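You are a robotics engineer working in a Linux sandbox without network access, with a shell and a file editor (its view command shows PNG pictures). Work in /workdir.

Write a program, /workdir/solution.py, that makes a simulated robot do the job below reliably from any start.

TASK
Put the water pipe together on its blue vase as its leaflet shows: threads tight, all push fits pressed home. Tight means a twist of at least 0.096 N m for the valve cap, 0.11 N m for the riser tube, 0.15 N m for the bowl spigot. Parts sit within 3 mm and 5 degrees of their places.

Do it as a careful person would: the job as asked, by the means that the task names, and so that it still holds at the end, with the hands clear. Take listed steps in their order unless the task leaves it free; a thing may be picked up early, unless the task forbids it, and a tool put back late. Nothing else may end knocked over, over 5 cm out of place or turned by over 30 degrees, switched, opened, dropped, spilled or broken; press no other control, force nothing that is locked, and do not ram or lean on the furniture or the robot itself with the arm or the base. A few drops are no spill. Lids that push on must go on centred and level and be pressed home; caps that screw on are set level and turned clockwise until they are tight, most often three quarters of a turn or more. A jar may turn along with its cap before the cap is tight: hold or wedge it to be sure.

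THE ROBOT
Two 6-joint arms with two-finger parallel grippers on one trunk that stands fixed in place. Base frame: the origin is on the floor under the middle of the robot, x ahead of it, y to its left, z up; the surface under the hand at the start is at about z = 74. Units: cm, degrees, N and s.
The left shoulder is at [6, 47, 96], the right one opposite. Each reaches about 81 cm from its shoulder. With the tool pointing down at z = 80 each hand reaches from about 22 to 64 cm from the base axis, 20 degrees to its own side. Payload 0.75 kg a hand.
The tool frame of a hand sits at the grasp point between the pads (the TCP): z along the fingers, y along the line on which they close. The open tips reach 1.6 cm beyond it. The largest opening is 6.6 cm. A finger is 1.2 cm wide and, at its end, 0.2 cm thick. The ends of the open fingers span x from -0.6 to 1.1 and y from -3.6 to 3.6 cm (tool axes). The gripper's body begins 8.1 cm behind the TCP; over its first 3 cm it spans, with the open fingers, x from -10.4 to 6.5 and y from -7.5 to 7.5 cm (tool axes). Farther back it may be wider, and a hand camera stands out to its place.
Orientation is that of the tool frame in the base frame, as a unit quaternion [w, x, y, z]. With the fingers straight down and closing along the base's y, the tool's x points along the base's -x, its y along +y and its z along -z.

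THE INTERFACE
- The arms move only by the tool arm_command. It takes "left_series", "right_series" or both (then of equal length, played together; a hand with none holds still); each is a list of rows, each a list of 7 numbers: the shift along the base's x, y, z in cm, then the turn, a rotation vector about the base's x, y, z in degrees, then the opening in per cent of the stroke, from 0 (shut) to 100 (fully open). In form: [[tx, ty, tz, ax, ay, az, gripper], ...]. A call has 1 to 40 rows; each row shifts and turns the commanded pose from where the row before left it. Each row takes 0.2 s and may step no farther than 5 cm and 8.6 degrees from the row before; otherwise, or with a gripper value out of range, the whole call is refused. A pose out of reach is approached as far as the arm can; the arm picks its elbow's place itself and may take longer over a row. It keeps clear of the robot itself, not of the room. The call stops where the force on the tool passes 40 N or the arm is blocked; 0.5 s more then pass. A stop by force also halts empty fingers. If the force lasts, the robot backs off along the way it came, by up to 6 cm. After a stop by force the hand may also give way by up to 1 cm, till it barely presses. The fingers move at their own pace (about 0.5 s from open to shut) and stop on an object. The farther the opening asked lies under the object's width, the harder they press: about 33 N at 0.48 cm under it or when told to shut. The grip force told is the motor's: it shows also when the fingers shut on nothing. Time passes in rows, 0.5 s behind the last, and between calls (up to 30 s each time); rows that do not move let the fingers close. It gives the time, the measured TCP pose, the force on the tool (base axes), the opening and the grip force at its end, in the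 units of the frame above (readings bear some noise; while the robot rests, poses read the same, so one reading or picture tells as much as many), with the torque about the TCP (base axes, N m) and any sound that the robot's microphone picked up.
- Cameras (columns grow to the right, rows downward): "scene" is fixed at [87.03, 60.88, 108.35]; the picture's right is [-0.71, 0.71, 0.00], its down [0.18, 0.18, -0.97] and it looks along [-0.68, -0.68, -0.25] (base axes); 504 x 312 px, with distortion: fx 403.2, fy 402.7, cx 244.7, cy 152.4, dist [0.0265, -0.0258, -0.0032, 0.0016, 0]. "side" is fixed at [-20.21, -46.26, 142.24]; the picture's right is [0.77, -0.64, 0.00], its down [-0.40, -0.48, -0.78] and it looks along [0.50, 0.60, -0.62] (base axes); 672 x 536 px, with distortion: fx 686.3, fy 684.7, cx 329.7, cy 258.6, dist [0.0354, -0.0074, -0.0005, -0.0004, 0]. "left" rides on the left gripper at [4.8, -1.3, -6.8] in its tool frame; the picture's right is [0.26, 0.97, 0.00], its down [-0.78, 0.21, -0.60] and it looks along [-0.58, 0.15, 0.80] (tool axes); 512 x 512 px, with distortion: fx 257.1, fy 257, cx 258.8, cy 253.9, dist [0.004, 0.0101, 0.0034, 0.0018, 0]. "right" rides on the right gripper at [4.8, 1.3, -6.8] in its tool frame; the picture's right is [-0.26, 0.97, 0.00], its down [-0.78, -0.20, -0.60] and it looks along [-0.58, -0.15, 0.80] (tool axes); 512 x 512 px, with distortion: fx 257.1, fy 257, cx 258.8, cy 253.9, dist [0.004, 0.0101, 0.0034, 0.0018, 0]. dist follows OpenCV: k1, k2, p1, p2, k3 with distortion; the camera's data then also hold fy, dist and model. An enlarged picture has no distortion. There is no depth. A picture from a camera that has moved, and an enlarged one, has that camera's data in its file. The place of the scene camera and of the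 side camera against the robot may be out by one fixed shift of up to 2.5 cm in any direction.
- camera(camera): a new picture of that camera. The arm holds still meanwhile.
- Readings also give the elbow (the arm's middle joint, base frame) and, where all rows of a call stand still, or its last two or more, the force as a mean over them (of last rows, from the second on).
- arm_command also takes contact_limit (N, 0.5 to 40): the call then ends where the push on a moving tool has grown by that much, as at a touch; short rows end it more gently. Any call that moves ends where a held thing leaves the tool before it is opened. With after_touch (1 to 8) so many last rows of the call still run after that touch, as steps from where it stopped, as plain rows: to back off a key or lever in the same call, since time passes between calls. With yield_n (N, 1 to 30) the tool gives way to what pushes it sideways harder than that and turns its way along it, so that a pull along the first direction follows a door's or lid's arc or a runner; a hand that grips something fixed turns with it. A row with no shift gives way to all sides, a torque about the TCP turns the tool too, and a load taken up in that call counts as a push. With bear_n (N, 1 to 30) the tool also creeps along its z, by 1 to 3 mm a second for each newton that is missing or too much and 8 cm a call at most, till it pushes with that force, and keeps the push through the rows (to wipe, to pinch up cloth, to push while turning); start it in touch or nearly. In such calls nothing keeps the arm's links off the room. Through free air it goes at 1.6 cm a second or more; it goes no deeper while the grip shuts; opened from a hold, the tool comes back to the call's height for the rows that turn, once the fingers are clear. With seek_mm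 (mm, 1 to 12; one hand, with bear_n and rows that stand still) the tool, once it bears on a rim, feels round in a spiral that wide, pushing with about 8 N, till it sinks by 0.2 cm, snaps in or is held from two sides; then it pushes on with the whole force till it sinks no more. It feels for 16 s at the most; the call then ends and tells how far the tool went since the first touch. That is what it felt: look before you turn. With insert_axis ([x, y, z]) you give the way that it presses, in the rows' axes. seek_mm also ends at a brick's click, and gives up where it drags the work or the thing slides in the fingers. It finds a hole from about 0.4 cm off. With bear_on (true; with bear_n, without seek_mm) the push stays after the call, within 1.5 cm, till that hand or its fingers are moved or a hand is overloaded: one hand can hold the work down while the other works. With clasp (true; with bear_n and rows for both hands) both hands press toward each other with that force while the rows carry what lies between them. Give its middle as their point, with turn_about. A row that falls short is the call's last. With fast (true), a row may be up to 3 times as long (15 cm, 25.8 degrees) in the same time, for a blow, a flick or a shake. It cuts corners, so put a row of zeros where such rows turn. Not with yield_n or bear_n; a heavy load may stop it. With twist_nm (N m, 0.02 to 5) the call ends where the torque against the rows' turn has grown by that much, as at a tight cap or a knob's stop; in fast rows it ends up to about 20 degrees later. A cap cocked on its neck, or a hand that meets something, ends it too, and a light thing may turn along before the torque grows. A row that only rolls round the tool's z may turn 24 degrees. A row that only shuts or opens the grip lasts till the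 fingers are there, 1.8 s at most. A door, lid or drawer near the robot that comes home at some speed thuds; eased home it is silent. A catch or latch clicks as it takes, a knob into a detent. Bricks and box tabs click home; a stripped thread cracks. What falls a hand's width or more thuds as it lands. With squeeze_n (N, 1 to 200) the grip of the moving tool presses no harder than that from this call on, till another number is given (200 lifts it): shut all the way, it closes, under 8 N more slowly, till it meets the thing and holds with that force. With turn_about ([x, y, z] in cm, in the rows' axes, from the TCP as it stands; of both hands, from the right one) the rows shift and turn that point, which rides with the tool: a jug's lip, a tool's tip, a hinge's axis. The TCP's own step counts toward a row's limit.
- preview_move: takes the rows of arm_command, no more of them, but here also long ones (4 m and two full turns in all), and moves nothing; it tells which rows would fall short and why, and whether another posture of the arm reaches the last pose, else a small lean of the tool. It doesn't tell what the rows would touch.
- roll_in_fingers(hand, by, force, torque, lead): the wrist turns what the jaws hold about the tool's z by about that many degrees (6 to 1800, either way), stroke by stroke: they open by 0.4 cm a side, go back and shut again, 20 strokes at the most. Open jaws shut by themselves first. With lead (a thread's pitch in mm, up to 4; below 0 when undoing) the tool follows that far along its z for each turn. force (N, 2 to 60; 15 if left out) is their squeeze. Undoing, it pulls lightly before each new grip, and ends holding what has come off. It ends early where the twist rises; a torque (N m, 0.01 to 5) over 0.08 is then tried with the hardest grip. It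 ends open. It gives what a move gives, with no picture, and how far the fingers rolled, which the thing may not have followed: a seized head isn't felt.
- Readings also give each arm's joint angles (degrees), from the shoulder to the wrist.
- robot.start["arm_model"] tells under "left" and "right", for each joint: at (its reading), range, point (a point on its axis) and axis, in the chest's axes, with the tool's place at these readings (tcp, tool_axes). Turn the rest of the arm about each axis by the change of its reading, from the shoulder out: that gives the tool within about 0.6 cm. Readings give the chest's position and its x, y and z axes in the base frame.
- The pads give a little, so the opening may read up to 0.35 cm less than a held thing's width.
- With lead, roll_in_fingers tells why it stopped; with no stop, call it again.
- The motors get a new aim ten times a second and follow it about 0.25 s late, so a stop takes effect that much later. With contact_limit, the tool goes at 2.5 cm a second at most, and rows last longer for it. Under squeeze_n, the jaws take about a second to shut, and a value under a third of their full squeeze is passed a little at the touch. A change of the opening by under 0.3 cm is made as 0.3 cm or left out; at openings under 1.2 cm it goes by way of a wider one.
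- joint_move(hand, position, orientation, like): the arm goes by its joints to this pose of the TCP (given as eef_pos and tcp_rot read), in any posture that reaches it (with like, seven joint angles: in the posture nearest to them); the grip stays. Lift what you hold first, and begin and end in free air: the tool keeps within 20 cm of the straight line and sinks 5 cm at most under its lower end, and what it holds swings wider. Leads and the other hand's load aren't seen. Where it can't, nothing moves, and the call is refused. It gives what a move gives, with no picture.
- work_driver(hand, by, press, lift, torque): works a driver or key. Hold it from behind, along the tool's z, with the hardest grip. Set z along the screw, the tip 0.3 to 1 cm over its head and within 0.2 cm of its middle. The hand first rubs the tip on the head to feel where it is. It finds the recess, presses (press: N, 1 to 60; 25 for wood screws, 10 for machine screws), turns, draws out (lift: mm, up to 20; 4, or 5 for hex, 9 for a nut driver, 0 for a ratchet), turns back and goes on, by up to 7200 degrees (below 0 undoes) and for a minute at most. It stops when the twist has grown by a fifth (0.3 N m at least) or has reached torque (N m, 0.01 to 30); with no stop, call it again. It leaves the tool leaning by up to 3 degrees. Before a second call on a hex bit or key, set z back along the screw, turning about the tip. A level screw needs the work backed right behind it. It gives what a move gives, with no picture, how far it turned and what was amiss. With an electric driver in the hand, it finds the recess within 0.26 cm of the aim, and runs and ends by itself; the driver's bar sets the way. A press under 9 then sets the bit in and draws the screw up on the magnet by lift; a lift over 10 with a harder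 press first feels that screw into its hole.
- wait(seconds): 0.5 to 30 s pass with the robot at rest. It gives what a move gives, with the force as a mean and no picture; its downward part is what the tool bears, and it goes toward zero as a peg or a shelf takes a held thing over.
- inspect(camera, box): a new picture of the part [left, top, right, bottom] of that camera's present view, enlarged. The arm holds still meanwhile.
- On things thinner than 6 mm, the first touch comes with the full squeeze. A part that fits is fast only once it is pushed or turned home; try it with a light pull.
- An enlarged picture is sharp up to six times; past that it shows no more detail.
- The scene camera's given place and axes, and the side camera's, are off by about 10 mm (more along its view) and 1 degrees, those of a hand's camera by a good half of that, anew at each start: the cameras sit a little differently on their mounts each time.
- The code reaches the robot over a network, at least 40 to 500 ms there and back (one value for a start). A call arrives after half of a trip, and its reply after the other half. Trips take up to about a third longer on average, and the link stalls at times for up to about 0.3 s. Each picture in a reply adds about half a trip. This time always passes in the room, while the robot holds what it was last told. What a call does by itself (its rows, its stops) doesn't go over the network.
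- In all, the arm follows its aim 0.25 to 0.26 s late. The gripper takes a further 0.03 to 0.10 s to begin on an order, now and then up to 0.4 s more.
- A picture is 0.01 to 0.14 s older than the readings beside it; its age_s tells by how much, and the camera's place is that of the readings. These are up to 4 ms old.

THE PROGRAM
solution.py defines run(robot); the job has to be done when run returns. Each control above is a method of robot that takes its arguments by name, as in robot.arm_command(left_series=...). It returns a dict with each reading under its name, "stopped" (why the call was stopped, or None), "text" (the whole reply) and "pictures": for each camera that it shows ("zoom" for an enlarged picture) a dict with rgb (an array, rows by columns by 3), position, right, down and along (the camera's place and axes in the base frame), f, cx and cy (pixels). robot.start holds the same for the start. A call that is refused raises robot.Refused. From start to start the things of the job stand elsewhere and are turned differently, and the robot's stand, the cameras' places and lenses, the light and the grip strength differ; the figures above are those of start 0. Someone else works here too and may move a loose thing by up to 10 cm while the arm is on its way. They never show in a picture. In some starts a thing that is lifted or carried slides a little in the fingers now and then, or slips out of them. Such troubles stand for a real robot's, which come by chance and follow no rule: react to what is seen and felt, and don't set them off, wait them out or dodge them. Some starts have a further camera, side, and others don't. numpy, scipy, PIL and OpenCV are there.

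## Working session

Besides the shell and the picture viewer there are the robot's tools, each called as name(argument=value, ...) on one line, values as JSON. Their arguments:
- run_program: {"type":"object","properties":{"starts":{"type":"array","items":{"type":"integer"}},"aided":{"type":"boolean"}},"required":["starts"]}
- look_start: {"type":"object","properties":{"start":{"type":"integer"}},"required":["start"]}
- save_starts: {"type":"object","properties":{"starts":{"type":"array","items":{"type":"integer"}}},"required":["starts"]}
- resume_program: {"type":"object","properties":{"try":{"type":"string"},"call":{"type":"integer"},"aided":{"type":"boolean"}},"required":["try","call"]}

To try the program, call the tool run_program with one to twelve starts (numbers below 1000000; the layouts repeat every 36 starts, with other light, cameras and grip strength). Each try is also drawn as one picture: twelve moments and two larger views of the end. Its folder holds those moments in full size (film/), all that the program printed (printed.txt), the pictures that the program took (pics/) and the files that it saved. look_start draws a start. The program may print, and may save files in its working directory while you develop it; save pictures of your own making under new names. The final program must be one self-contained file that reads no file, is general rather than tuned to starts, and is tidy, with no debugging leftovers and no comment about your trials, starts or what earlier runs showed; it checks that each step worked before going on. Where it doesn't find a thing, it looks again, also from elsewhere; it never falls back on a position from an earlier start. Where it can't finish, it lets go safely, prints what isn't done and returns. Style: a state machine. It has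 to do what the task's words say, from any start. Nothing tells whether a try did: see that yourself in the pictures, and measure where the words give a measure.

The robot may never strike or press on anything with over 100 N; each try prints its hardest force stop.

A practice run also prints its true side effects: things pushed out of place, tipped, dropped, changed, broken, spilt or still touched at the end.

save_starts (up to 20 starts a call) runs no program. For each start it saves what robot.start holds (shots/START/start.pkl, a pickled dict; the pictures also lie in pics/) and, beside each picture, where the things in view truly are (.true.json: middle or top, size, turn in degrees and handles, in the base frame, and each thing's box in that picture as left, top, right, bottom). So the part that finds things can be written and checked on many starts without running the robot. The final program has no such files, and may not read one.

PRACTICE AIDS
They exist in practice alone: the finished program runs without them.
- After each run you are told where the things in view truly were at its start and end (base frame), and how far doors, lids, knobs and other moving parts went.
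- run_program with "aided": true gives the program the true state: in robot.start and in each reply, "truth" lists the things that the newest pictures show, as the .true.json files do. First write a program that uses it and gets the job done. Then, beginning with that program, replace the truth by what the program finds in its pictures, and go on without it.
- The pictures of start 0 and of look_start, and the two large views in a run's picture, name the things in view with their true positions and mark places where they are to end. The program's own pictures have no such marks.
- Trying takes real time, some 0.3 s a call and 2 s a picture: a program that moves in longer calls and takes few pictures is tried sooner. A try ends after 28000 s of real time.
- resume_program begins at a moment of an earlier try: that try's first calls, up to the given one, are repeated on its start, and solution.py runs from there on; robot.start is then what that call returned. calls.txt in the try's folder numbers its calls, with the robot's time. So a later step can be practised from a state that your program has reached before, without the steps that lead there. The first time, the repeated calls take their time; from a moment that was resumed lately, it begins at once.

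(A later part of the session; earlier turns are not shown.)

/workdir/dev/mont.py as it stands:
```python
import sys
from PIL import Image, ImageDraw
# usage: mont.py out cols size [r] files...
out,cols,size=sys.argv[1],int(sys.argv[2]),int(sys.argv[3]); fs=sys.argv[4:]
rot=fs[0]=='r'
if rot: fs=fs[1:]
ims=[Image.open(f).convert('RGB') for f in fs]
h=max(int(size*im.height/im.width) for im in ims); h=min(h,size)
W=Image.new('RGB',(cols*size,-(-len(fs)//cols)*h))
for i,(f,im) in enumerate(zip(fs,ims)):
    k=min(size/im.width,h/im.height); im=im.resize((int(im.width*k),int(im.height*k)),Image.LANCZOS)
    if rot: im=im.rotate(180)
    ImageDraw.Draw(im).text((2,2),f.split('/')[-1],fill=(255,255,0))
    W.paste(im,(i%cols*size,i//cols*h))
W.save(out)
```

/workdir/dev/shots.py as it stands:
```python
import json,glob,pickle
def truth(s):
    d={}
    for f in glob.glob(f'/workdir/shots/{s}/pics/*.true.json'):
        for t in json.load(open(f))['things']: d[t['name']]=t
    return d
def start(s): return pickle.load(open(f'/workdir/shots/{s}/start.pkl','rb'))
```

View /workdir/pics/m2.png

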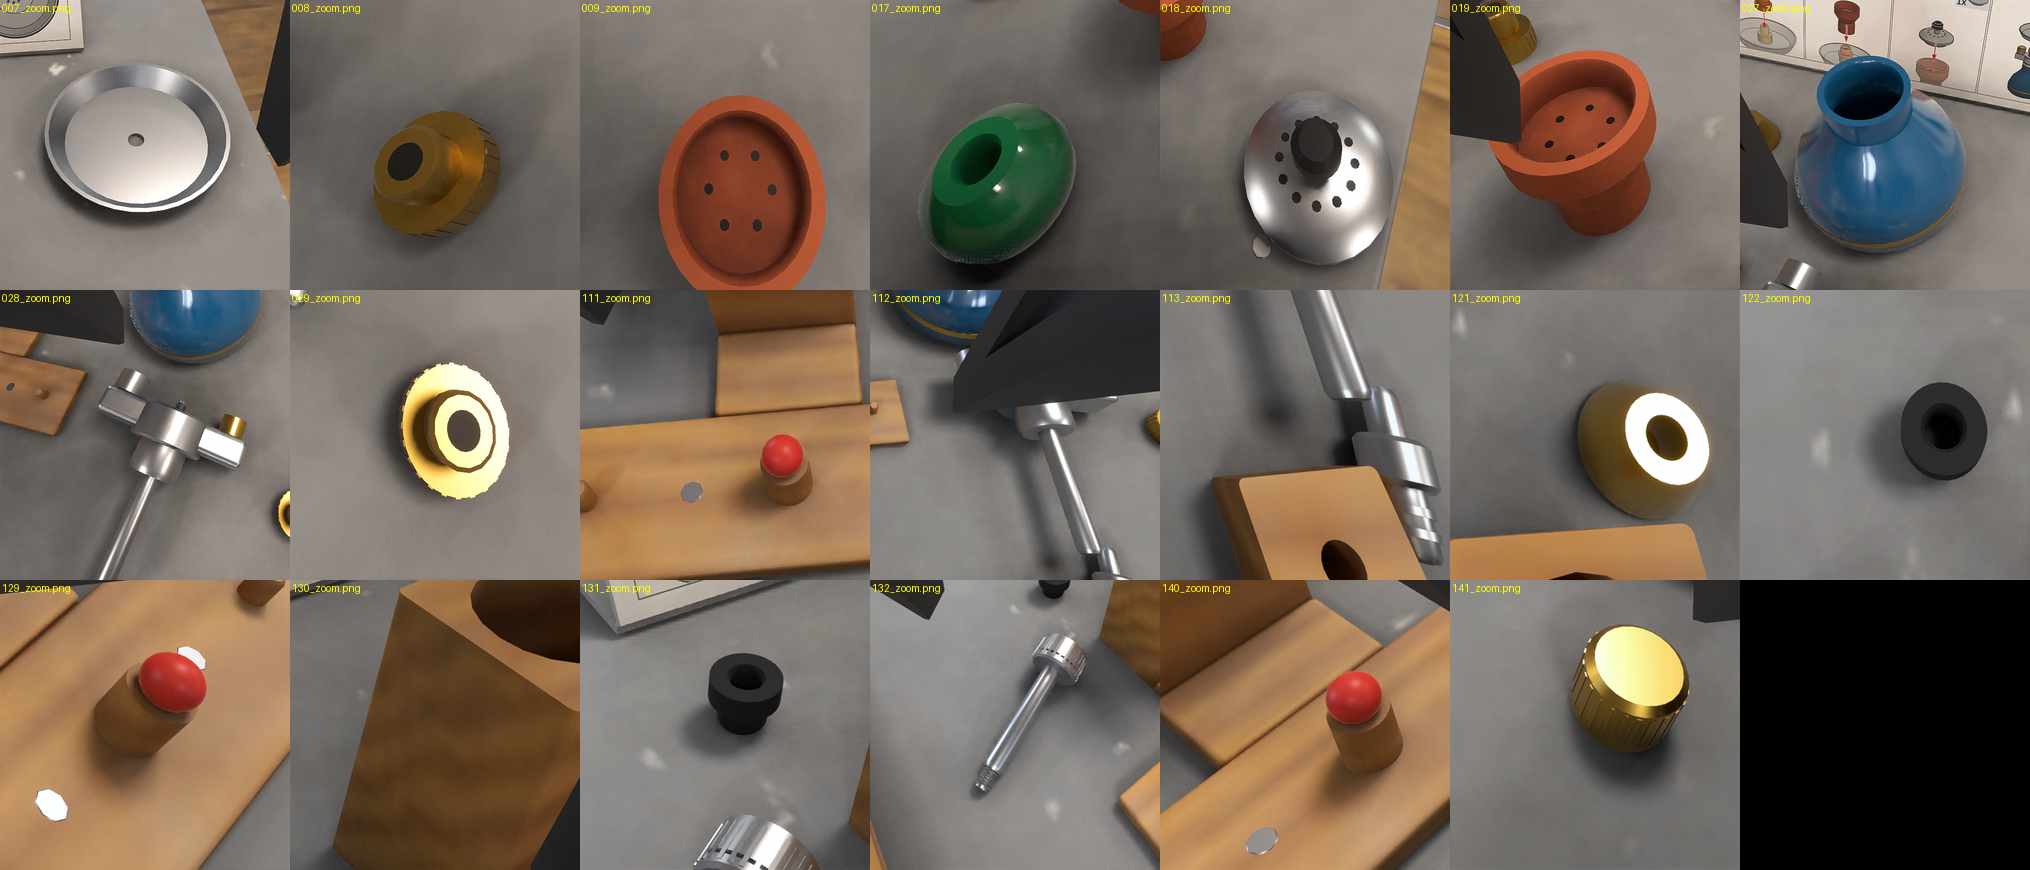

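```bash
cd /workdir; mkdir -p dev/src dev/exp; cat > dev/src/a_geom.py <<'E'
import itertools
import math

import cv2
import numpy as np
from scipy import ndimage
from scipy.optimize import least_squares, linear_sum_assignment
from scipy.spatial.transform import Rotation

# ---------------------------------------------------------------- geometry

EX, EY, EZ = np.eye(3)
HANDS = ("left", "right")
OTHER = {"left": "right", "right": "left"}
norm = np.linalg.norm


def unit(v):
    v = np.asarray(v, float)
    return v / np.maximum(norm(v, axis=-1, keepdims=True), 1e-12)


def cross(a, b):
    a, b = np.asarray(a, float), np.asarray(b, float)
    return a[..., [1, 2, 0]] * b[..., [2, 0, 1]] - a[..., [2, 0, 1]] * b[..., [1, 2, 0]]


def rot(vector):
    """Rotation matrix of a rotation vector in degrees."""
    return cv2.Rodrigues(np.radians(np.asarray(vector, float)))[0]


def rotvec(R):
    return Rotation.from_matrix(R).as_rotvec(degrees=True)


def angle(a, b):
    return math.degrees(math.acos(min(1.0, max(-1.0, float(unit(a) @ unit(b))))))


def swing(a, b):
    """The shortest rotation that takes direction a to direction b."""
    axis = cross(a, b)
    if norm(axis) < 1e-9:
        axis = cross(a, EX if abs(unit(a)[0]) < 0.9 else EY)
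    return rot(unit(axis) * angle(a, b))


def wrap(degrees):
    return (degrees + 180.0) % 360.0 - 180.0


def heading(v):
    return math.degrees(math.atan2(v[1], v[0]))


def level(degrees):
    """The level unit vector with this heading."""
    return np.array([math.cos(math.radians(degrees)), math.sin(math.radians(degrees)), 0.0])


class Pose:
    """A rigid placement: rotation R and origin p."""

    def __init__(self, R=np.eye(3), p=(0, 0, 0)):
        self.R, self.p = np.array(R, float), np.array(p, float)

    def __matmul__(self, other):
        if isinstance(other, Pose):
            return Pose(self.R @ other.R, self.R @ other.p + self.p)
        return np.asarray(other, float) @ self.R.T + self.p

    @property
    def inv(self):
        return Pose(self.R.T, -self.R.T @ self.p)

    @property
    def axis(self):
        return self.R[:, 2]

    def shifted(self, by):
        return Pose(self.R, self.p + by)

    def turned(self, R, about):
        return Pose(R @ self.R, R @ (self.p - about) + about)

    def toward(self, other, share):
        return Pose(rot(rotvec(other.R @ self.R.T) * share) @ self.R, self.p + (other.p - self.p) * share)


def tool_axes(azimuth, tilt=0.0, roll=0.0):
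    """Fingers down, then leaning by tilt so that they point toward azimuth, then rolled."""
    return rot(EZ * azimuth) @ rot(EY * (180.0 - tilt)) @ rot(EZ * roll)


def turns(axis, a):
    """A stack of rotations by the angles a (radians) about y (axis 1) or z (axis 2)."""
    R = np.zeros(np.shape(a) + (3, 3))
    i, j = (2, 0) if axis == 1 else (0, 1)
    R[..., axis, axis] = 1.0
    R[..., i, i] = R[..., j, j] = np.cos(a)
    R[..., j, i] = np.sin(a)
    R[..., i, j] = -R[..., j, i]
    return R


class Kinematics:
    """One arm: waist, shoulder, elbow and a three-joint wrist. Takes single postures or stacks."""

    MOVING = [0, 1, 3, 4, 5, 6]

    def __init__(self, start, hand):
        model = start["arm_model"][hand]
        chest = np.array(start["chest position"])
        point = np.array(model["point"]) + chest
        self.side = float(np.sign(model["axis"][0][2]))
        self.limits = np.array(model["range"])[self.MOVING]
        self.shoulder = point[1]
        upper = point[3] - point[1]
        self.upper = norm(upper)
        self.fore = norm(point[5] - point[3])
        self.hand = norm(np.array(model["tcp"]) + chest - point[5])
        out = upper @ level(self.side * model["at"][0])
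        self.crank = math.atan2(out, upper[2]) - math.radians(model["at"][1])
        self.signs = np.array([self.side, 1, 1, self.side, 1, self.side])

    def chain(self, q):
        """Tool axes, TCP, elbow, wrist and the six joint axes."""
        a = np.moveaxis(np.radians(q) * self.signs, -1, 0)
        waist = turns(2, a[0])
        fore = waist @ turns(1, a[1] + a[2])
        rolled = fore @ turns(2, a[3])
        R = rolled @ turns(1, a[4]) @ turns(2, a[5])
        elbow = self.shoulder + self.upper * (waist @ turns(1, a[1] + self.crank))[..., 2]
        wrist = elbow + self.fore * fore[..., 2]
        axes = np.stack([waist[..., 2], waist[..., 1], waist[..., 1], fore[..., 2], rolled[..., 1], R[..., 2]], -2)
        return R, wrist + self.hand * R[..., 2], elbow, wrist, axes * self.signs[:, None]

    def forward(self, q):
        return Pose(*self.chain(q)[:2])

    def jacobian(self, q, point=None):
        """Shift of a point on the tool (cm) and the tool's turn (degrees) for each degree of each joint."""
        _, tcp, elbow, wrist, axes = self.chain(q)
        on = np.array([self.shoulder, self.shoulder, elbow, wrist, wrist, wrist])
        return np.vstack([np.radians(cross(axes, (tcp if point is None else point) - on)).T, axes.T])

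    def inverse(self, R, p, near=None):
        """Joint angles, and the room (degrees) left to the nearest limit; below 0 it is out of reach."""
        w = p - self.hand * R[..., 2] - self.shoulder
        out, far = np.hypot(w[..., 0], w[..., 1]), norm(w, axis=-1)
        bend = np.arccos(np.clip((far ** 2 - self.upper ** 2 - self.fore ** 2) / (2 * self.upper * self.fore), -1, 1))
        lean = np.arctan2(out, w[..., 2]) - np.arctan2(self.fore * np.sin(bend), self.upper + self.fore * np.cos(bend))
        waist = np.arctan2(w[..., 1], w[..., 0])
        M = np.swapaxes(turns(2, waist) @ turns(1, lean + bend), -1, -2) @ R
        roll = np.arctan2(M[..., 1, 2], M[..., 0, 2])
        pitch = np.arccos(np.clip(M[..., 2, 2], -1, 1))
        spin = np.arctan2(M[..., 1, 0] - M[..., 0, 1], M[..., 0, 0] + M[..., 1, 1]) - roll
        q = wrap(np.degrees(np.stack([waist, lean - self.crank, bend + self.crank, roll, pitch, spin], -1)) * self.signs)
        flipped = wrap(q * [1, 1, 1, 1, -1, 1] + [0, 0, 0, 180, 0, 180])
        aim = 0.0 if near is None else np.asarray(near)[..., 3]
        q = np.where((abs(flipped[..., 3] - aim) < abs(q[..., 3] - aim))[..., None], flipped, q)
        room = np.minimum(q - self.limits[:, 0], self.limits[:, 1] - q).min(-1)
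        return q, np.minimum(room, np.degrees(bend) - 10.0 - 10.0 * np.maximum(far - self.upper - self.fore, 0))
E
cat > dev/exp/common.py <<'E'

import pickle, time
LOG=open('log.txt','w')
def log(*a): print(*a,file=LOG,flush=True)
np.set_printoptions(precision=2,suppress=True,linewidth=200)
def read_pose(r,h):
    q=r[h+'_tcp_rot']; return Pose(Rotation.from_quat([q[1],q[2],q[3],q[0]]).as_matrix(),r[h+'_eef_pos'])
class Simple:
    def __init__(s,robot,h):
        s.robot,s.h=robot,h; s.k=Kinematics(robot.start,h); s.take(robot.start); s.qc=s.q.copy(); s.cmd=s.k.forward(s.qc); s.g=100
    def take(s,r):
        s.r=r; s.q=np.array(r[s.h+'_joint angles'])[s.k.MOVING]; s.pose=read_pose(r,s.h); return r
    def rows(s,poses,**kw):
        rows=[]
        for P in poses:
            rows.append(list(P.p-s.cmd.p)+list(rotvec(P.R@s.cmd.R.T))+[s.g]); s.cmd=P
        for i in range(0,len(rows),40):
            r=s.take(s.robot.arm_command(**{s.h+'_series':rows[i:i+40]},**kw))
            if r['stopped'] or any('reach' in k for k in r): log('!!',r['stopped'],[(k,r[k]) for k in r if 'reach' in k])
        return r
    def goq(s,q,n=None,still=0):
        if n is None:
            Q=s.qc+(q-s.qc)*np.linspace(0,1,21)[:,None]; P=[s.k.forward(x) for x in Q]
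            n=int(max(max(norm(a.p-b.p)/3.5,norm(rotvec(a.R@b.R.T))/8) for a,b in zip(P,P[1:]))*20)+1
        r=s.rows([s.k.forward(s.qc+(q-s.qc)*min(1,(i+1)/n)) for i in range(n+still)]); s.qc=np.array(q); return r
    def jm(s,q):
        P=s.k.forward(q);x,y,z,w=Rotation.from_matrix(P.R).as_quat()
        r=s.take(s.robot.joint_move(hand=s.h,position=list(P.p),orientation=[w,x,y,z],like=list(np.insert(q,2,0))));s.qc=np.array(q);s.cmd=P;return r
E
cat > dev/exp/photos.py <<'E'
def run(robot):
    rng=np.random.default_rng(1)
    A={h:Simple(robot,h) for h in HANDS}
    T={t['name']:t for t in robot.start['truth'] if t['name'] not in('dome stud','oak cap rail','water pipe leaflet')}
    park=np.array([10,-25,105,0,100,0.])
    for h in HANDS: log(A[h].jm(park)['text'])
    D=[]
    for h in HANDS:
        a=A[h]; P=robot.start['pictures'][h]
        C=read_pose(robot.start,h).inv@Pose(np.array([P['right'],P['down'],P['along']]).T,P['position'])
        ray=C.R@unit([0,-.35,1])
        for n,t in T.items():
            c=np.array(t['centre'])
            if (c[1]>0)!=(h=='left') and 'vase' not in n: continue
            for tilt in ((62,30,5) if not('hub' in n or 'hose' in n or 'riser' in n) else (62,62,45,30,5,-15)):
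                for k in range(3000):
                    R=tool_axes(heading(c-a.k.shoulder)+rng.uniform(-70,70),tilt-k*.01); d=rng.uniform(17,24+k*.01)+max(t['size'])*.5
                    p=c-R@ray*d-R@C.p
                    q,room=a.k.inverse(R,p); cam=Pose(R,p)@C.p
                    if room<4 or abs(q[3])>75 or min(p[2]-1,cam[2])<88.5 or p[0]<16 or p[0]>T['valve ball']['centre'][0]+16: continue
                    if abs(q[4])<12: continue
                    bad=False
                    for m,o in list(T.items())+[('st',{'centre':np.add(T['valve ball']['centre'],[8,0,1]),'size':[9]})]:
                        if m==n: continue
                        e=np.array(o['centre'])-cam; u=unit(c-cam)
                        if e@u<d and norm(cross(e,u))<(max(o['size'])+min(5,max(t['size'])))/2: bad=True
                    if not bad: break
                else: log('no view',n,tilt); continue
                mid=(a.qc+q)/2; mid[1]-=12; a.goq(mid); a.goq(q,still=5)
                r=robot.camera(camera=h); V={'hand':h,'q':a.q,'qc':q,'pose':(a.pose.R,a.pose.p),'full':r['pictures'][h],'name':n,'truth':r['truth']}
                b=[x.get('box') for x in r['truth'] if x['name']==n]
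                if len(D)==0: log(r['truth'][:2],list(r))
                if b and b[0]:
                    b=b[0];u,v=(b[0]+b[2])/2,(b[1]+b[3])/2; s=max(43,max(b[2]-b[0],b[3]-b[1])*.6)
                else:
                    u,v=258.8,253.9-.35*257; s=max(t['size'])*.65*257/d*1.1+28
                s=int(max(s,43));u=int(np.clip(u,s,512-s));v=int(np.clip(v,s,512-s))
                V['zoom']=robot.inspect(camera=h,box=[u-s,v-s,u+s,v+s])['pictures']['zoom']; D.append(V)
        mid=(a.qc+park)/2; mid[1]-=12; a.goq(mid); a.goq(park)
    pickle.dump((D,T,robot.start['arm_model']),open('views.pkl','wb'))
E
cat dev/src/a_geom.py dev/exp/common.py dev/exp/photos.py > solution.py
cd dev; python3 - <<'E'
from shots import *
exec(open('src/a_geom.py').read())
st=start(3)
for h in HANDS:
    k=Kinematics(st,h); q=np.array(st['arm_model'][h]['at'])[k.MOVING]; P=k.forward(q)
    print(P.p,st[h+'_eef_pos'],P.R.T.round(4),st['arm_model'][h]['tool_axes'],k.inverse(P.R,P.p),q,k.upper,k.fore,k.hand,np.degrees(k.crank))
    Q=np.random.default_rng(0).uniform([-80,-50,30,-85,-100,-170],[80,60,150,85,120,170],(1000,6)); R,p=k.chain(Q)[:2]; print(abs(k.inverse(R,p)[0]-Q).max(1).round(3).tolist().count(0))
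E
```

```text
[34.59202353  6.77437797 97.29651374] [34.57, 6.77, 97.28] [[-0.9999  0.0049  0.0144]
 [ 0.0052  0.9998  0.0197]
 [-0.0143  0.0198 -0.9997]] [[-0.9999, 0.004, 0.0135], [0.0043, 0.9998, 0.0197], [-0.0135, 0.0197, -0.9997]] (array([5.461e+01, 2.934e+01, 6.445e+01, 1.000e-02, 8.761e+01, 5.432e+01]), np.float64(38.39000000000004)) [5.461e+01 2.934e+01 6.445e+01 1.000e-02 8.761e+01 5.432e+01] 30.58712310760853 30.007400753814053 19.975968061648476 11.21370701994738
932
[ 32.74556951 -26.05073777 109.13397716] [32.73, -26.03, 109.13] [[-0.9999 -0.0013  0.0156]
 [-0.0015  0.9999 -0.0118]
 [-0.0156 -0.0118 -0.9998]] [[-0.9999, -0.0006, 0.0148], [-0.0008, 0.9999, -0.0117], [-0.0148, -0.0118, -0.9998]] (array([ 3.808e+01, -2.790e+00,  8.735e+01,  2.000e-02,  9.656e+01,
        3.800e+01]), np.float64(29.439999999999998)) [ 3.808e+01 -2.790e+00  8.735e+01  2.000e-02  9.656e+01  3.800e+01] 30.58097938261625 29.996178089883387 19.97357754634859 11.227324902612095
932
```

run_program(starts=[15], aided=true)

```text
start 15: the program ran to its end; ended at 251 s after 202 calls; force stops 0; side effects: none; picture: runs/008_start15/film.png
truly, at the start (base frame, cm): water pipe vase middle [55.0, -1.6, 79.2], turned 77.0 degrees; valve ball middle [43.5, 15.5, 76.8], turned -90.0 degrees; brass collar middle [35.0, -8.9, 75.3], turned 122.0 degrees; green stem bead middle [42.0, -6.4, 75.5], turned -142.0 degrees; coal dish middle [55.5, -23.1, 74.8], turned -68.0 degrees; coal lid middle [39.7, -17.2, 75.6], turned -125.0 degrees; large white seal middle [38.8, 1.6, 75.2], turned 180.0 degrees; water pipe hub middle [58.2, 13.1, 76.6], turned -1.0 degrees; valve cap middle [24.9, 6.3, 75.0], turned 102.0 degrees; small black seal middle [28.7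, -4.4, 74.9], turned -111.0 degrees; hose spigot middle [38.2, 11.9, 74.9], turned -13.0 degrees; riser tube middle [32.1, 25.0, 75.0], turned -110.0 degrees; bowl spigot middle [28.3, 16.5, 75.4], turned -153.0 degrees; orange bowl seal middle [29.4, -17.2, 75.0], turned 110.0 degrees; clay pipe head middle [42.0, -27.6, 76.6], turned 154.0 degrees; dome stud middle [32.9, 41.6, 76.8], turned -90.0 degrees
truly, at the end (base frame, cm): water pipe vase middle [55.0, -1.6, 79.2], turned 77.0 degrees; valve ball middle [43.5, 15.5, 76.8], turned -90.0 degrees; brass collar middle [35.0, -8.9, 75.3], turned 122.0 degrees; green stem bead middle [42.0, -6.4, 75.5], turned -142.0 degrees; coal dish middle [55.5, -23.1, 74.8], turned -68.0 degrees; coal lid middle [39.7, -17.2, 75.6], turned -125.0 degrees; large white seal middle [38.8, 1.6, 75.2], turned 180.0 degrees; water pipe hub middle [58.2, 13.1, 76.6], turned -1.0 degrees; valve cap middle [24.9, 6.3, 75.0], turned 102.0 degrees; small black seal middle [28.7, -4.4, 74.9], turned -111.0 degrees; hose spigot middle [38.2, 11.9, 74.9], turned -13.0 degrees; riser tube middle [32.1, 25.0, 75.0], turned -110.0 degrees; bowl spigot middle [28.3, 16.5, 75.4], turned -153.0 degrees; orange bowl seal middle [29.4, -17.2, 75.0], turned 110.0 degrees; clay pipe head middle [42.0, -27.6, 76.6], turned 154.0 degrees; dome stud middle [28.1, 45.4, 76.8], turned -90.0 degrees
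```

```bash
cd /workdir; R=$(ls -d runs/* | tail -1); echo $R; tail -n +36 $R/log.txt | cut -c1-700; python3 dev/mont.py pics/m2.png 9 225 r $(ls $R/pics/*zoom.png)
```

```text
runs/008_start15
right_elbow: [-0.79, -48.3, 125.78]
chest position: [-0.01, -0.0, 96.01]
chest axes: [[1.0, -0.0001, 0.0], [0.0001, 1.0, 0.0], [0.0, 0.0, 1.0]]
[{'name': 'water pipe vase', 'centre': [55.0, -1.6, 79.2], 'size': [12.2, 12.2, 10.5], 'yaw': 77.0, 'tilt': 0, 'foot_top_z': [74.0, 84.5]}, {'name': 'valve ball', 'centre': [43.5, 15.5, 76.8], 'size': [1.2, 1.2, 1.2], 'yaw': -90.0, 'tilt': 0, 'foot_top_z': [76.2, 77.4]}] ['stopped', 'text', 'taken', 'truth', 'pictures']
no view water pipe vase 5
no view water pipe hub 62
no view water pipe hub 62
no view water pipe hub 45
no view water pipe hub 30
no view water pipe hub 5
no view water pipe hub -15
!! None [('left hand out of reach, approached as far as the arm can', "row 3 (row 3: the arm would meet the robot's body; short by 0.8 cm and 2.0 degrees)")]
no view water pipe vase 5
```

View /workdir/pics/m2.png

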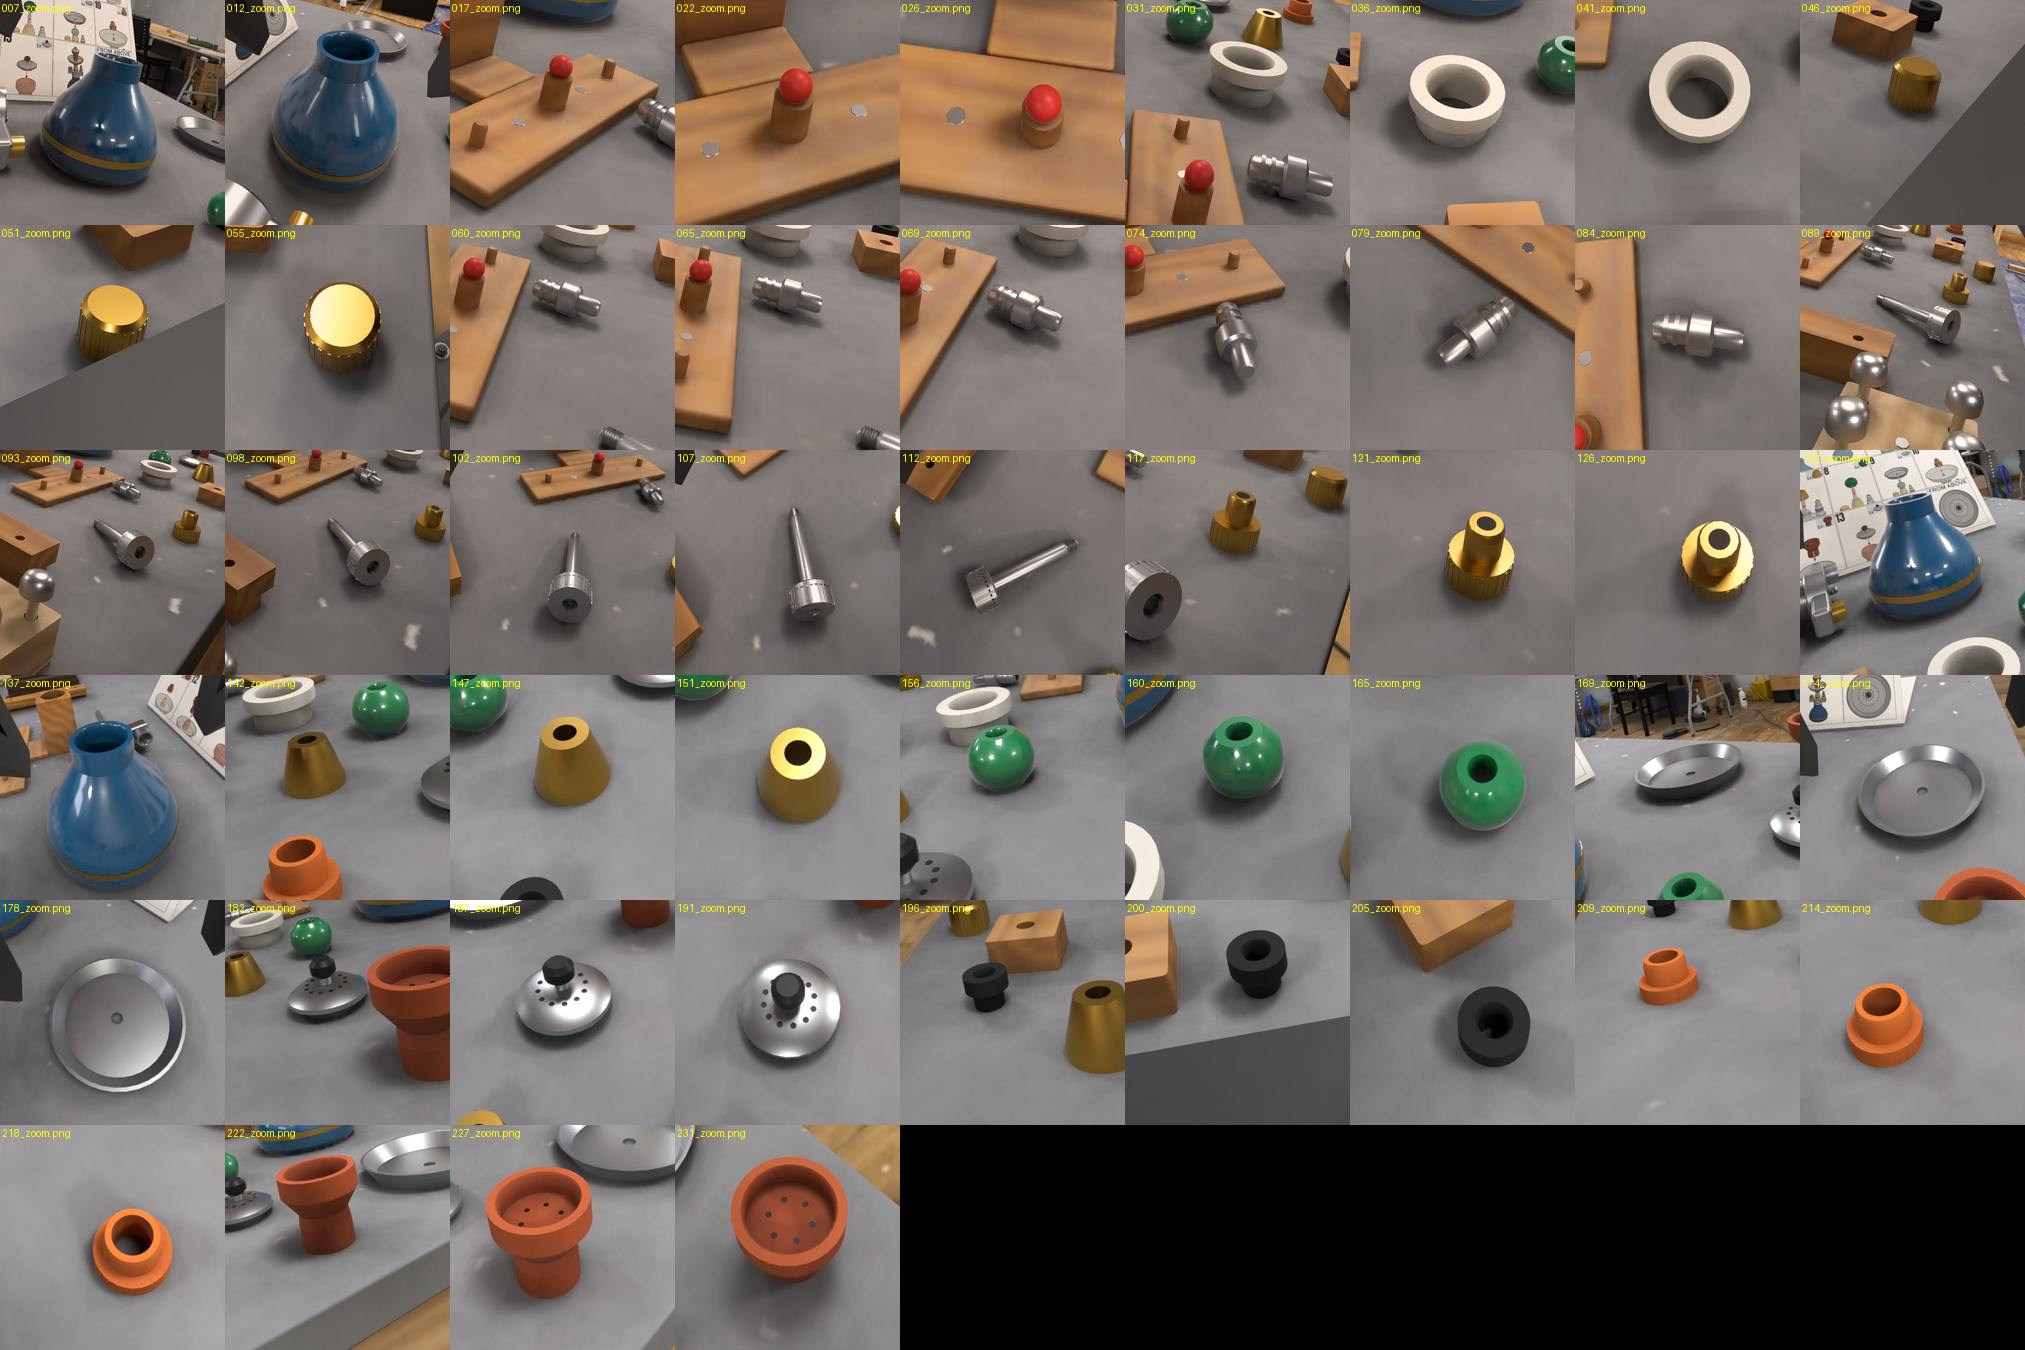

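```bash
cd /workdir
python3 - <<'E'
s=open('dev/exp/photos.py').read()
s=s.replace("if (c[1]>0)!=(h=='left') and 'vase' not in n: continue","if not(h=='left' and ('hub' in n or 'ball' in n)): continue\n            if 'ball' in n: c=c+[4,0,0]; t=dict(t,size=[16])")
s=s.replace("if m==n: continue","if m==n or (m=='st' and c[2]>76.7) or 'ball' in n: continue").replace("(62,62,45,30,5,-15)","(75,70,62,62,45,45,30,30,5,5,-15)")
s=s.replace("    pickle.dump((D","""    F=[]
    for h in HANDS:
        a=A[h]
        for g in (100,70,40,15,0,100):
            a.g=g; r=a.goq(a.qc,n=4); F.append((h,r[h+'_width'],(a.pose.R,a.pose.p),robot.camera(camera=h)['pictures'][h],robot.inspect(camera=h,box=[120,120,400,400])['pictures']['zoom']))
    G=[]
    a,b=A['right'],A['left']
    b.goq(b.k.inverse(tool_axes(-90,75),np.array([32,12,101.]))[0])
    for az in (0,90,180,45):
        a.goq(a.k.inverse(tool_axes(az),np.array([32,-18,94.]))[0],still=4)
        G.append(((a.pose.R,a.pose.p),robot.inspect(camera='left',box=[130,60,390,320])['pictures']['zoom']))
    b.goq(park)
    J=[]
    for base in ([36,-12,96.],[30,-25,92.]):
        q0=a.k.inverse(tool_axes(45),np.array(base))[0]; a.jm(q0); J.append((a.qc,a.q,a.r['time'],a.r['right_force'],0))
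        for i in range(40):
            n=[1,3,6][i%3]; a.goq(q0+rng.normal(size=6)*[.3,1,.6,2][i//10],n=n); J.append((a.qc,a.q,a.r['time'],a.r['right_force'],n))
    pickle.dump((F,G,J),open('more.pkl','wb'))
    pickle.dump((D""")
open('dev/exp/photos2.py','w').write(s)
E
cat dev/src/a_geom.py dev/exp/common.py dev/exp/photos2.py > solution.py
```

```text
(no output)
```

run_program(starts=[32,24], aided=true)

```text
start 32: the program crashed; ended at 244 s after 149 calls; force stops 0; side effects: none; picture: runs/009_start32/film.png
truly, at the start (base frame, cm): water pipe vase middle [47.4, 3.0, 79.2], turned -46.0 degrees; valve ball middle [38.5, 20.5, 76.8], turned -90.0 degrees; brass collar middle [23.4, -17.1, 75.3], turned -71.0 degrees; green stem bead middle [29.6, -10.4, 75.5], turned 77.0 degrees; coal dish middle [51.0, -14.4, 74.8], turned 167.0 degrees; coal lid middle [30.9, -19.8, 75.6], turned 79.0 degrees; large white seal middle [32.5, -2.9, 75.2], turned -34.0 degrees; water pipe hub middle [46.5, 20.5, 80.3], turned -90.0 degrees; valve cap middle [38.5, 35.3, 75.0], turned -174.0 degrees; small black seal middle [30.4, 9.3, 74.9], turned -153.0 degrees; hose spigot middle [26.8, 26.3, 74.9], turned -9.0 degrees; riser tube middle [30.0, 20.0, 75.0], turned -75.0 degrees; bowl spigot middle [55.3, 17.7, 75.4], turned 59.0 degrees; orange bowl seal middle [23.4, 15.4, 75.0], turned 78.0 degrees; clay pipe head middle [39.7, -23.7, 76.6], turned 89.0 degrees; oak cap rail middle [40.5, 39.9, 75.3], turned 0.0 degrees
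truly, at the end (base frame, cm): water pipe vase middle [47.4, 3.0, 79.2], turned -46.0 degrees; valve ball middle [38.5, 20.5, 76.8], turned -90.0 degrees; brass collar middle [23.4, -17.1, 75.3], turned -71.0 degrees; green stem bead middle [29.6, -10.4, 75.5], turned 77.0 degrees; coal dish middle [51.0, -14.4, 74.8], turned 167.0 degrees; coal lid middle [30.9, -19.8, 75.6], turned 79.0 degrees; large white seal middle [32.5, -2.9, 75.2], turned -34.0 degrees; water pipe hub middle [46.5, 20.5, 80.3], turned -90.0 degrees; valve cap middle [38.5, 35.3, 75.0], turned -174.0 degrees; small black seal middle [30.4, 9.3, 74.9], turned -153.0 degrees; hose spigot middle [26.8, 26.3, 74.9], turned -9.0 degrees; riser tube middle [30.0, 20.0, 75.0], turned -75.0 degrees; bowl spigot middle [55.3, 17.7, 75.4], turned 59.0 degrees; orange bowl seal middle [23.4, 15.4, 75.0], turned 78.0 degrees; clay pipe head middle [39.7, -23.7, 76.6], turned 89.0 degrees; dome stud middle [27.9, 46.6, 76.8], turned -90.0 degrees
Traceback (most recent call last):
  File "solution.py", line 249, in run
    n=[1,3,6][i%3]; a.goq(q0+rng.normal(size=6)*[.3,1,.6,2][i//10],n=n); J.append((a.qc,a.q,a.r['time'],a.r['right_force'],n))
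                    ~~~~~^^^^^^^^^^^^^^^^^^^^^^^^^^^^^^^^^^^^^^^^^^^^^^
  File "solution.py", line 189, in goq
    r=s.rows([s.k.forward(s.qc+(q-s.qc)*min(1,(i+1)/n)) for i in range(n+still)]); s.qc=np.array(q); return r
  File "solution.py", line 182, in rows
    r=s.take(s.robot.arm_command(**{s.h+'_series':rows[i:i+40]},**kw))
             ~~~~~~~~~~~~~~~~~~~^^^^^^^^^^^^^^^^^^^^^^^^^^^^^^^^^^^^^
Refused: row 1 steps farther than a row can; nothing moved

start 24: the program crashed; ended at 167 s after 146 calls; force stops 0; side effects: none; picture: runs/009_start24/film.png
truly, at the start (base frame, cm): water pipe vase middle [40.7, -13.9, 79.2], turned -116.0 degrees; valve ball middle [43.5, 5.5, 76.8], turned -90.0 degrees; brass collar middle [57.6, -12.9, 75.3], turned 119.0 degrees; green stem bead middle [26.2, -15.9, 75.5], turned 20.0 degrees; coal dish middle [55.3, -32.8, 74.8], turned -102.0 degrees; coal lid middle [28.0, -36.1, 75.6], turned 98.0 degrees; large white seal middle [60.7, -4.7, 75.2], turned 115.0 degrees; water pipe hub middle [36.0, 12.8, 76.6], turned -174.0 degrees; valve cap middle [57.8, 6.4, 75.0], turned 33.0 degrees; small black seal middle [58.2, 11.1, 74.9], turned -90.0 degrees; hose spigot middle [26.8, 15.0, 74.9], turned 81.0 degrees; riser tube middle [27.9, 1.0, 75.0], turned -91.0 degrees; bowl spigot middle [27.9, 24.6, 75.4], turned 119.0 degrees; orange bowl seal middle [39.1, -27.2, 75.0], turned -153.0 degrees; clay pipe head middle [57.1, -20.5, 76.6], turned -9.0 degrees; dome stud middle [32.9, 31.6, 76.8], turned -90.0 degrees
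truly, at the end (base frame, cm): water pipe vase middle [40.7, -13.9, 79.2], turned -116.0 degrees; valve ball middle [43.5, 5.5, 76.8], turned -90.0 degrees; brass collar middle [57.6, -12.9, 75.3], turned 119.0 degrees; green stem bead middle [26.2, -15.9, 75.5], turned 20.0 degrees; coal dish middle [55.3, -32.8, 74.8], turned -102.0 degrees; coal lid middle [28.0, -36.1, 75.6], turned 98.0 degrees; large white seal middle [60.7, -4.7, 75.2], turned 115.0 degrees; water pipe hub middle [36.0, 12.8, 76.6], turned -174.0 degrees; valve cap middle [57.8, 6.4, 75.0], turned 33.0 degrees; small black seal middle [58.2, 11.1, 74.9], turned -90.0 degrees; hose spigot middle [26.8, 15.0, 74.9], turned 81.0 degrees; riser tube middle [27.9, 1.0, 75.0], turned -91.0 degrees; bowl spigot middle [27.9, 24.6, 75.4], turned 119.0 degrees; orange bowl seal middle [39.1, -27.2, 75.0], turned -153.0 degrees; clay pipe head middle [57.1, -20.5, 76.6], turned -9.0 degrees; dome stud middle [28.1, 43.0, 76.8], turned -90.0 degrees
Traceback (most recent call last):
  File "solution.py", line 249, in run
    n=[1,3,6][i%3]; a.goq(q0+rng.normal(size=6)*[.3,1,.6,2][i//10],n=n); J.append((a.qc,a.q,a.r['time'],a.r['right_force'],n))
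                    ~~~~~^^^^^^^^^^^^^^^^^^^^^^^^^^^^^^^^^^^^^^^^^^^^^^
  File "solution.py", line 189, in goq
    r=s.rows([s.k.forward(s.qc+(q-s.qc)*min(1,(i+1)/n)) for i in range(n+still)]); s.qc=np.array(q); return r
  File "solution.py", line 182, in rows
    r=s.take(s.robot.arm_command(**{s.h+'_series':rows[i:i+40]},**kw))
             ~~~~~~~~~~~~~~~~~~~^^^^^^^^^^^^^^^^^^^^^^^^^^^^^^^^^^^^^
Refused: row 1 steps farther than a row can; nothing moved
```

```bash
cd /workdir; ls -la --time-style=full-iso runs/009*/{solution.py,log.txt,printed.txt}; grep -h '!!\|no view' runs/009*/log.txt;  python3 dev/mont.py pics/m2.png 8 250 r $(ls runs/009_start32/pics/*zoom.png | head -20) $(ls runs/009_start24/pics/*zoom.png | head -11)  $(ls runs/009_start24/pics/*zoom.png | tail -4)
```

```text
-rw-r--r-- 1 agent agent  1706 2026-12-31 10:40:14.732897186 +0000 runs/009_start24/log.txt
-rw-r--r-- 1 agent agent  1072 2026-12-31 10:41:53.169316549 +0000 runs/009_start24/printed.txt
-rw-r--r-- 1 agent agent 11538 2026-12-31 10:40:08.661891571 +0000 runs/009_start24/solution.py
-rw-r--r-- 1 agent agent  1699 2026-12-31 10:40:15.384897217 +0000 runs/009_start32/log.txt
-rw-r--r-- 1 agent agent  1072 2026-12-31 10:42:26.262338321 +0000 runs/009_start32/printed.txt
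-rw-r--r-- 1 agent agent 11538 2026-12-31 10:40:08.950916892 +0000 runs/009_start32/solution.py
```

View /workdir/pics/m2.png

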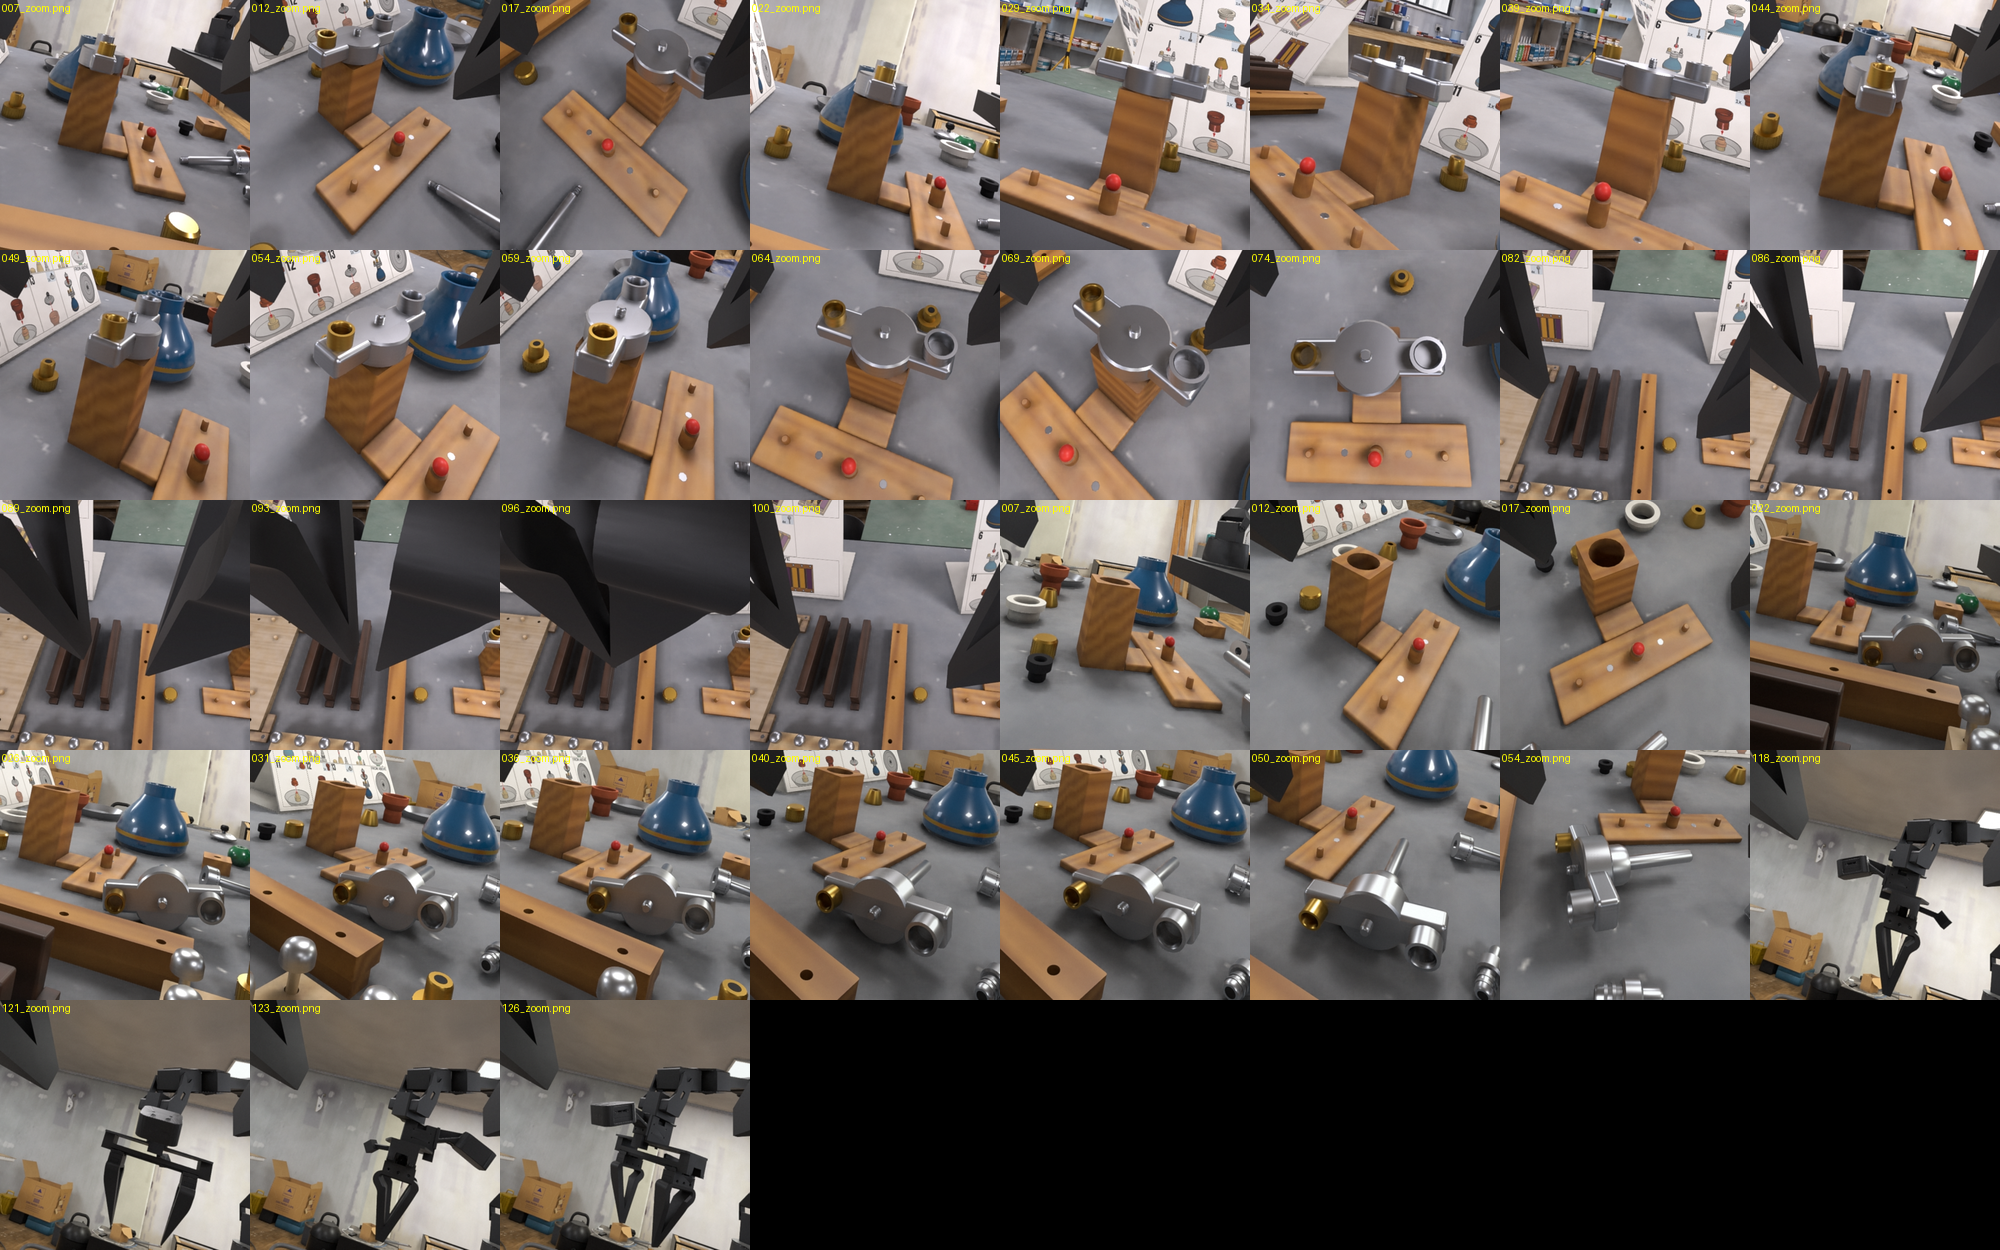

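```bash
cd /workdir
python3 - <<'E'
s=open('dev/exp/photos2.py').read()
s=s.replace("n=[1,3,6][i%3]","n=[2,3,6][i%3]").replace("[.3,1,.6,2]","[.3,1,.6,1.5]")
s=s.replace("for az in (0,90,180,45):","for az,g in ((0,100),(90,100),(90,30),(90,0),(180,100),(180,0),(45,100)):\n        a.g=g")
s=s.replace("G.append(((a.pose.R,a.pose.p),robot.inspect(camera='left',box=[130,60,390,320])['pictures']['zoom']))","G.append(((a.pose.R,a.pose.p),a.r['right_width'],robot.inspect(camera='left',box=[110,50,330,270])['pictures']['zoom'],robot.inspect(camera='left',box=[170,50,290,170])['pictures']['zoom']))")
s=s.replace("(75,70,62,62,45,45,30,30,5,5,-15)","(62,45,30,30,15,5,5,-15,-15)")
open('dev/exp/photos2.py','w').write(s)
E
cat dev/src/a_geom.py dev/exp/common.py dev/exp/photos2.py > solution.py
```

```text
(no output)
```

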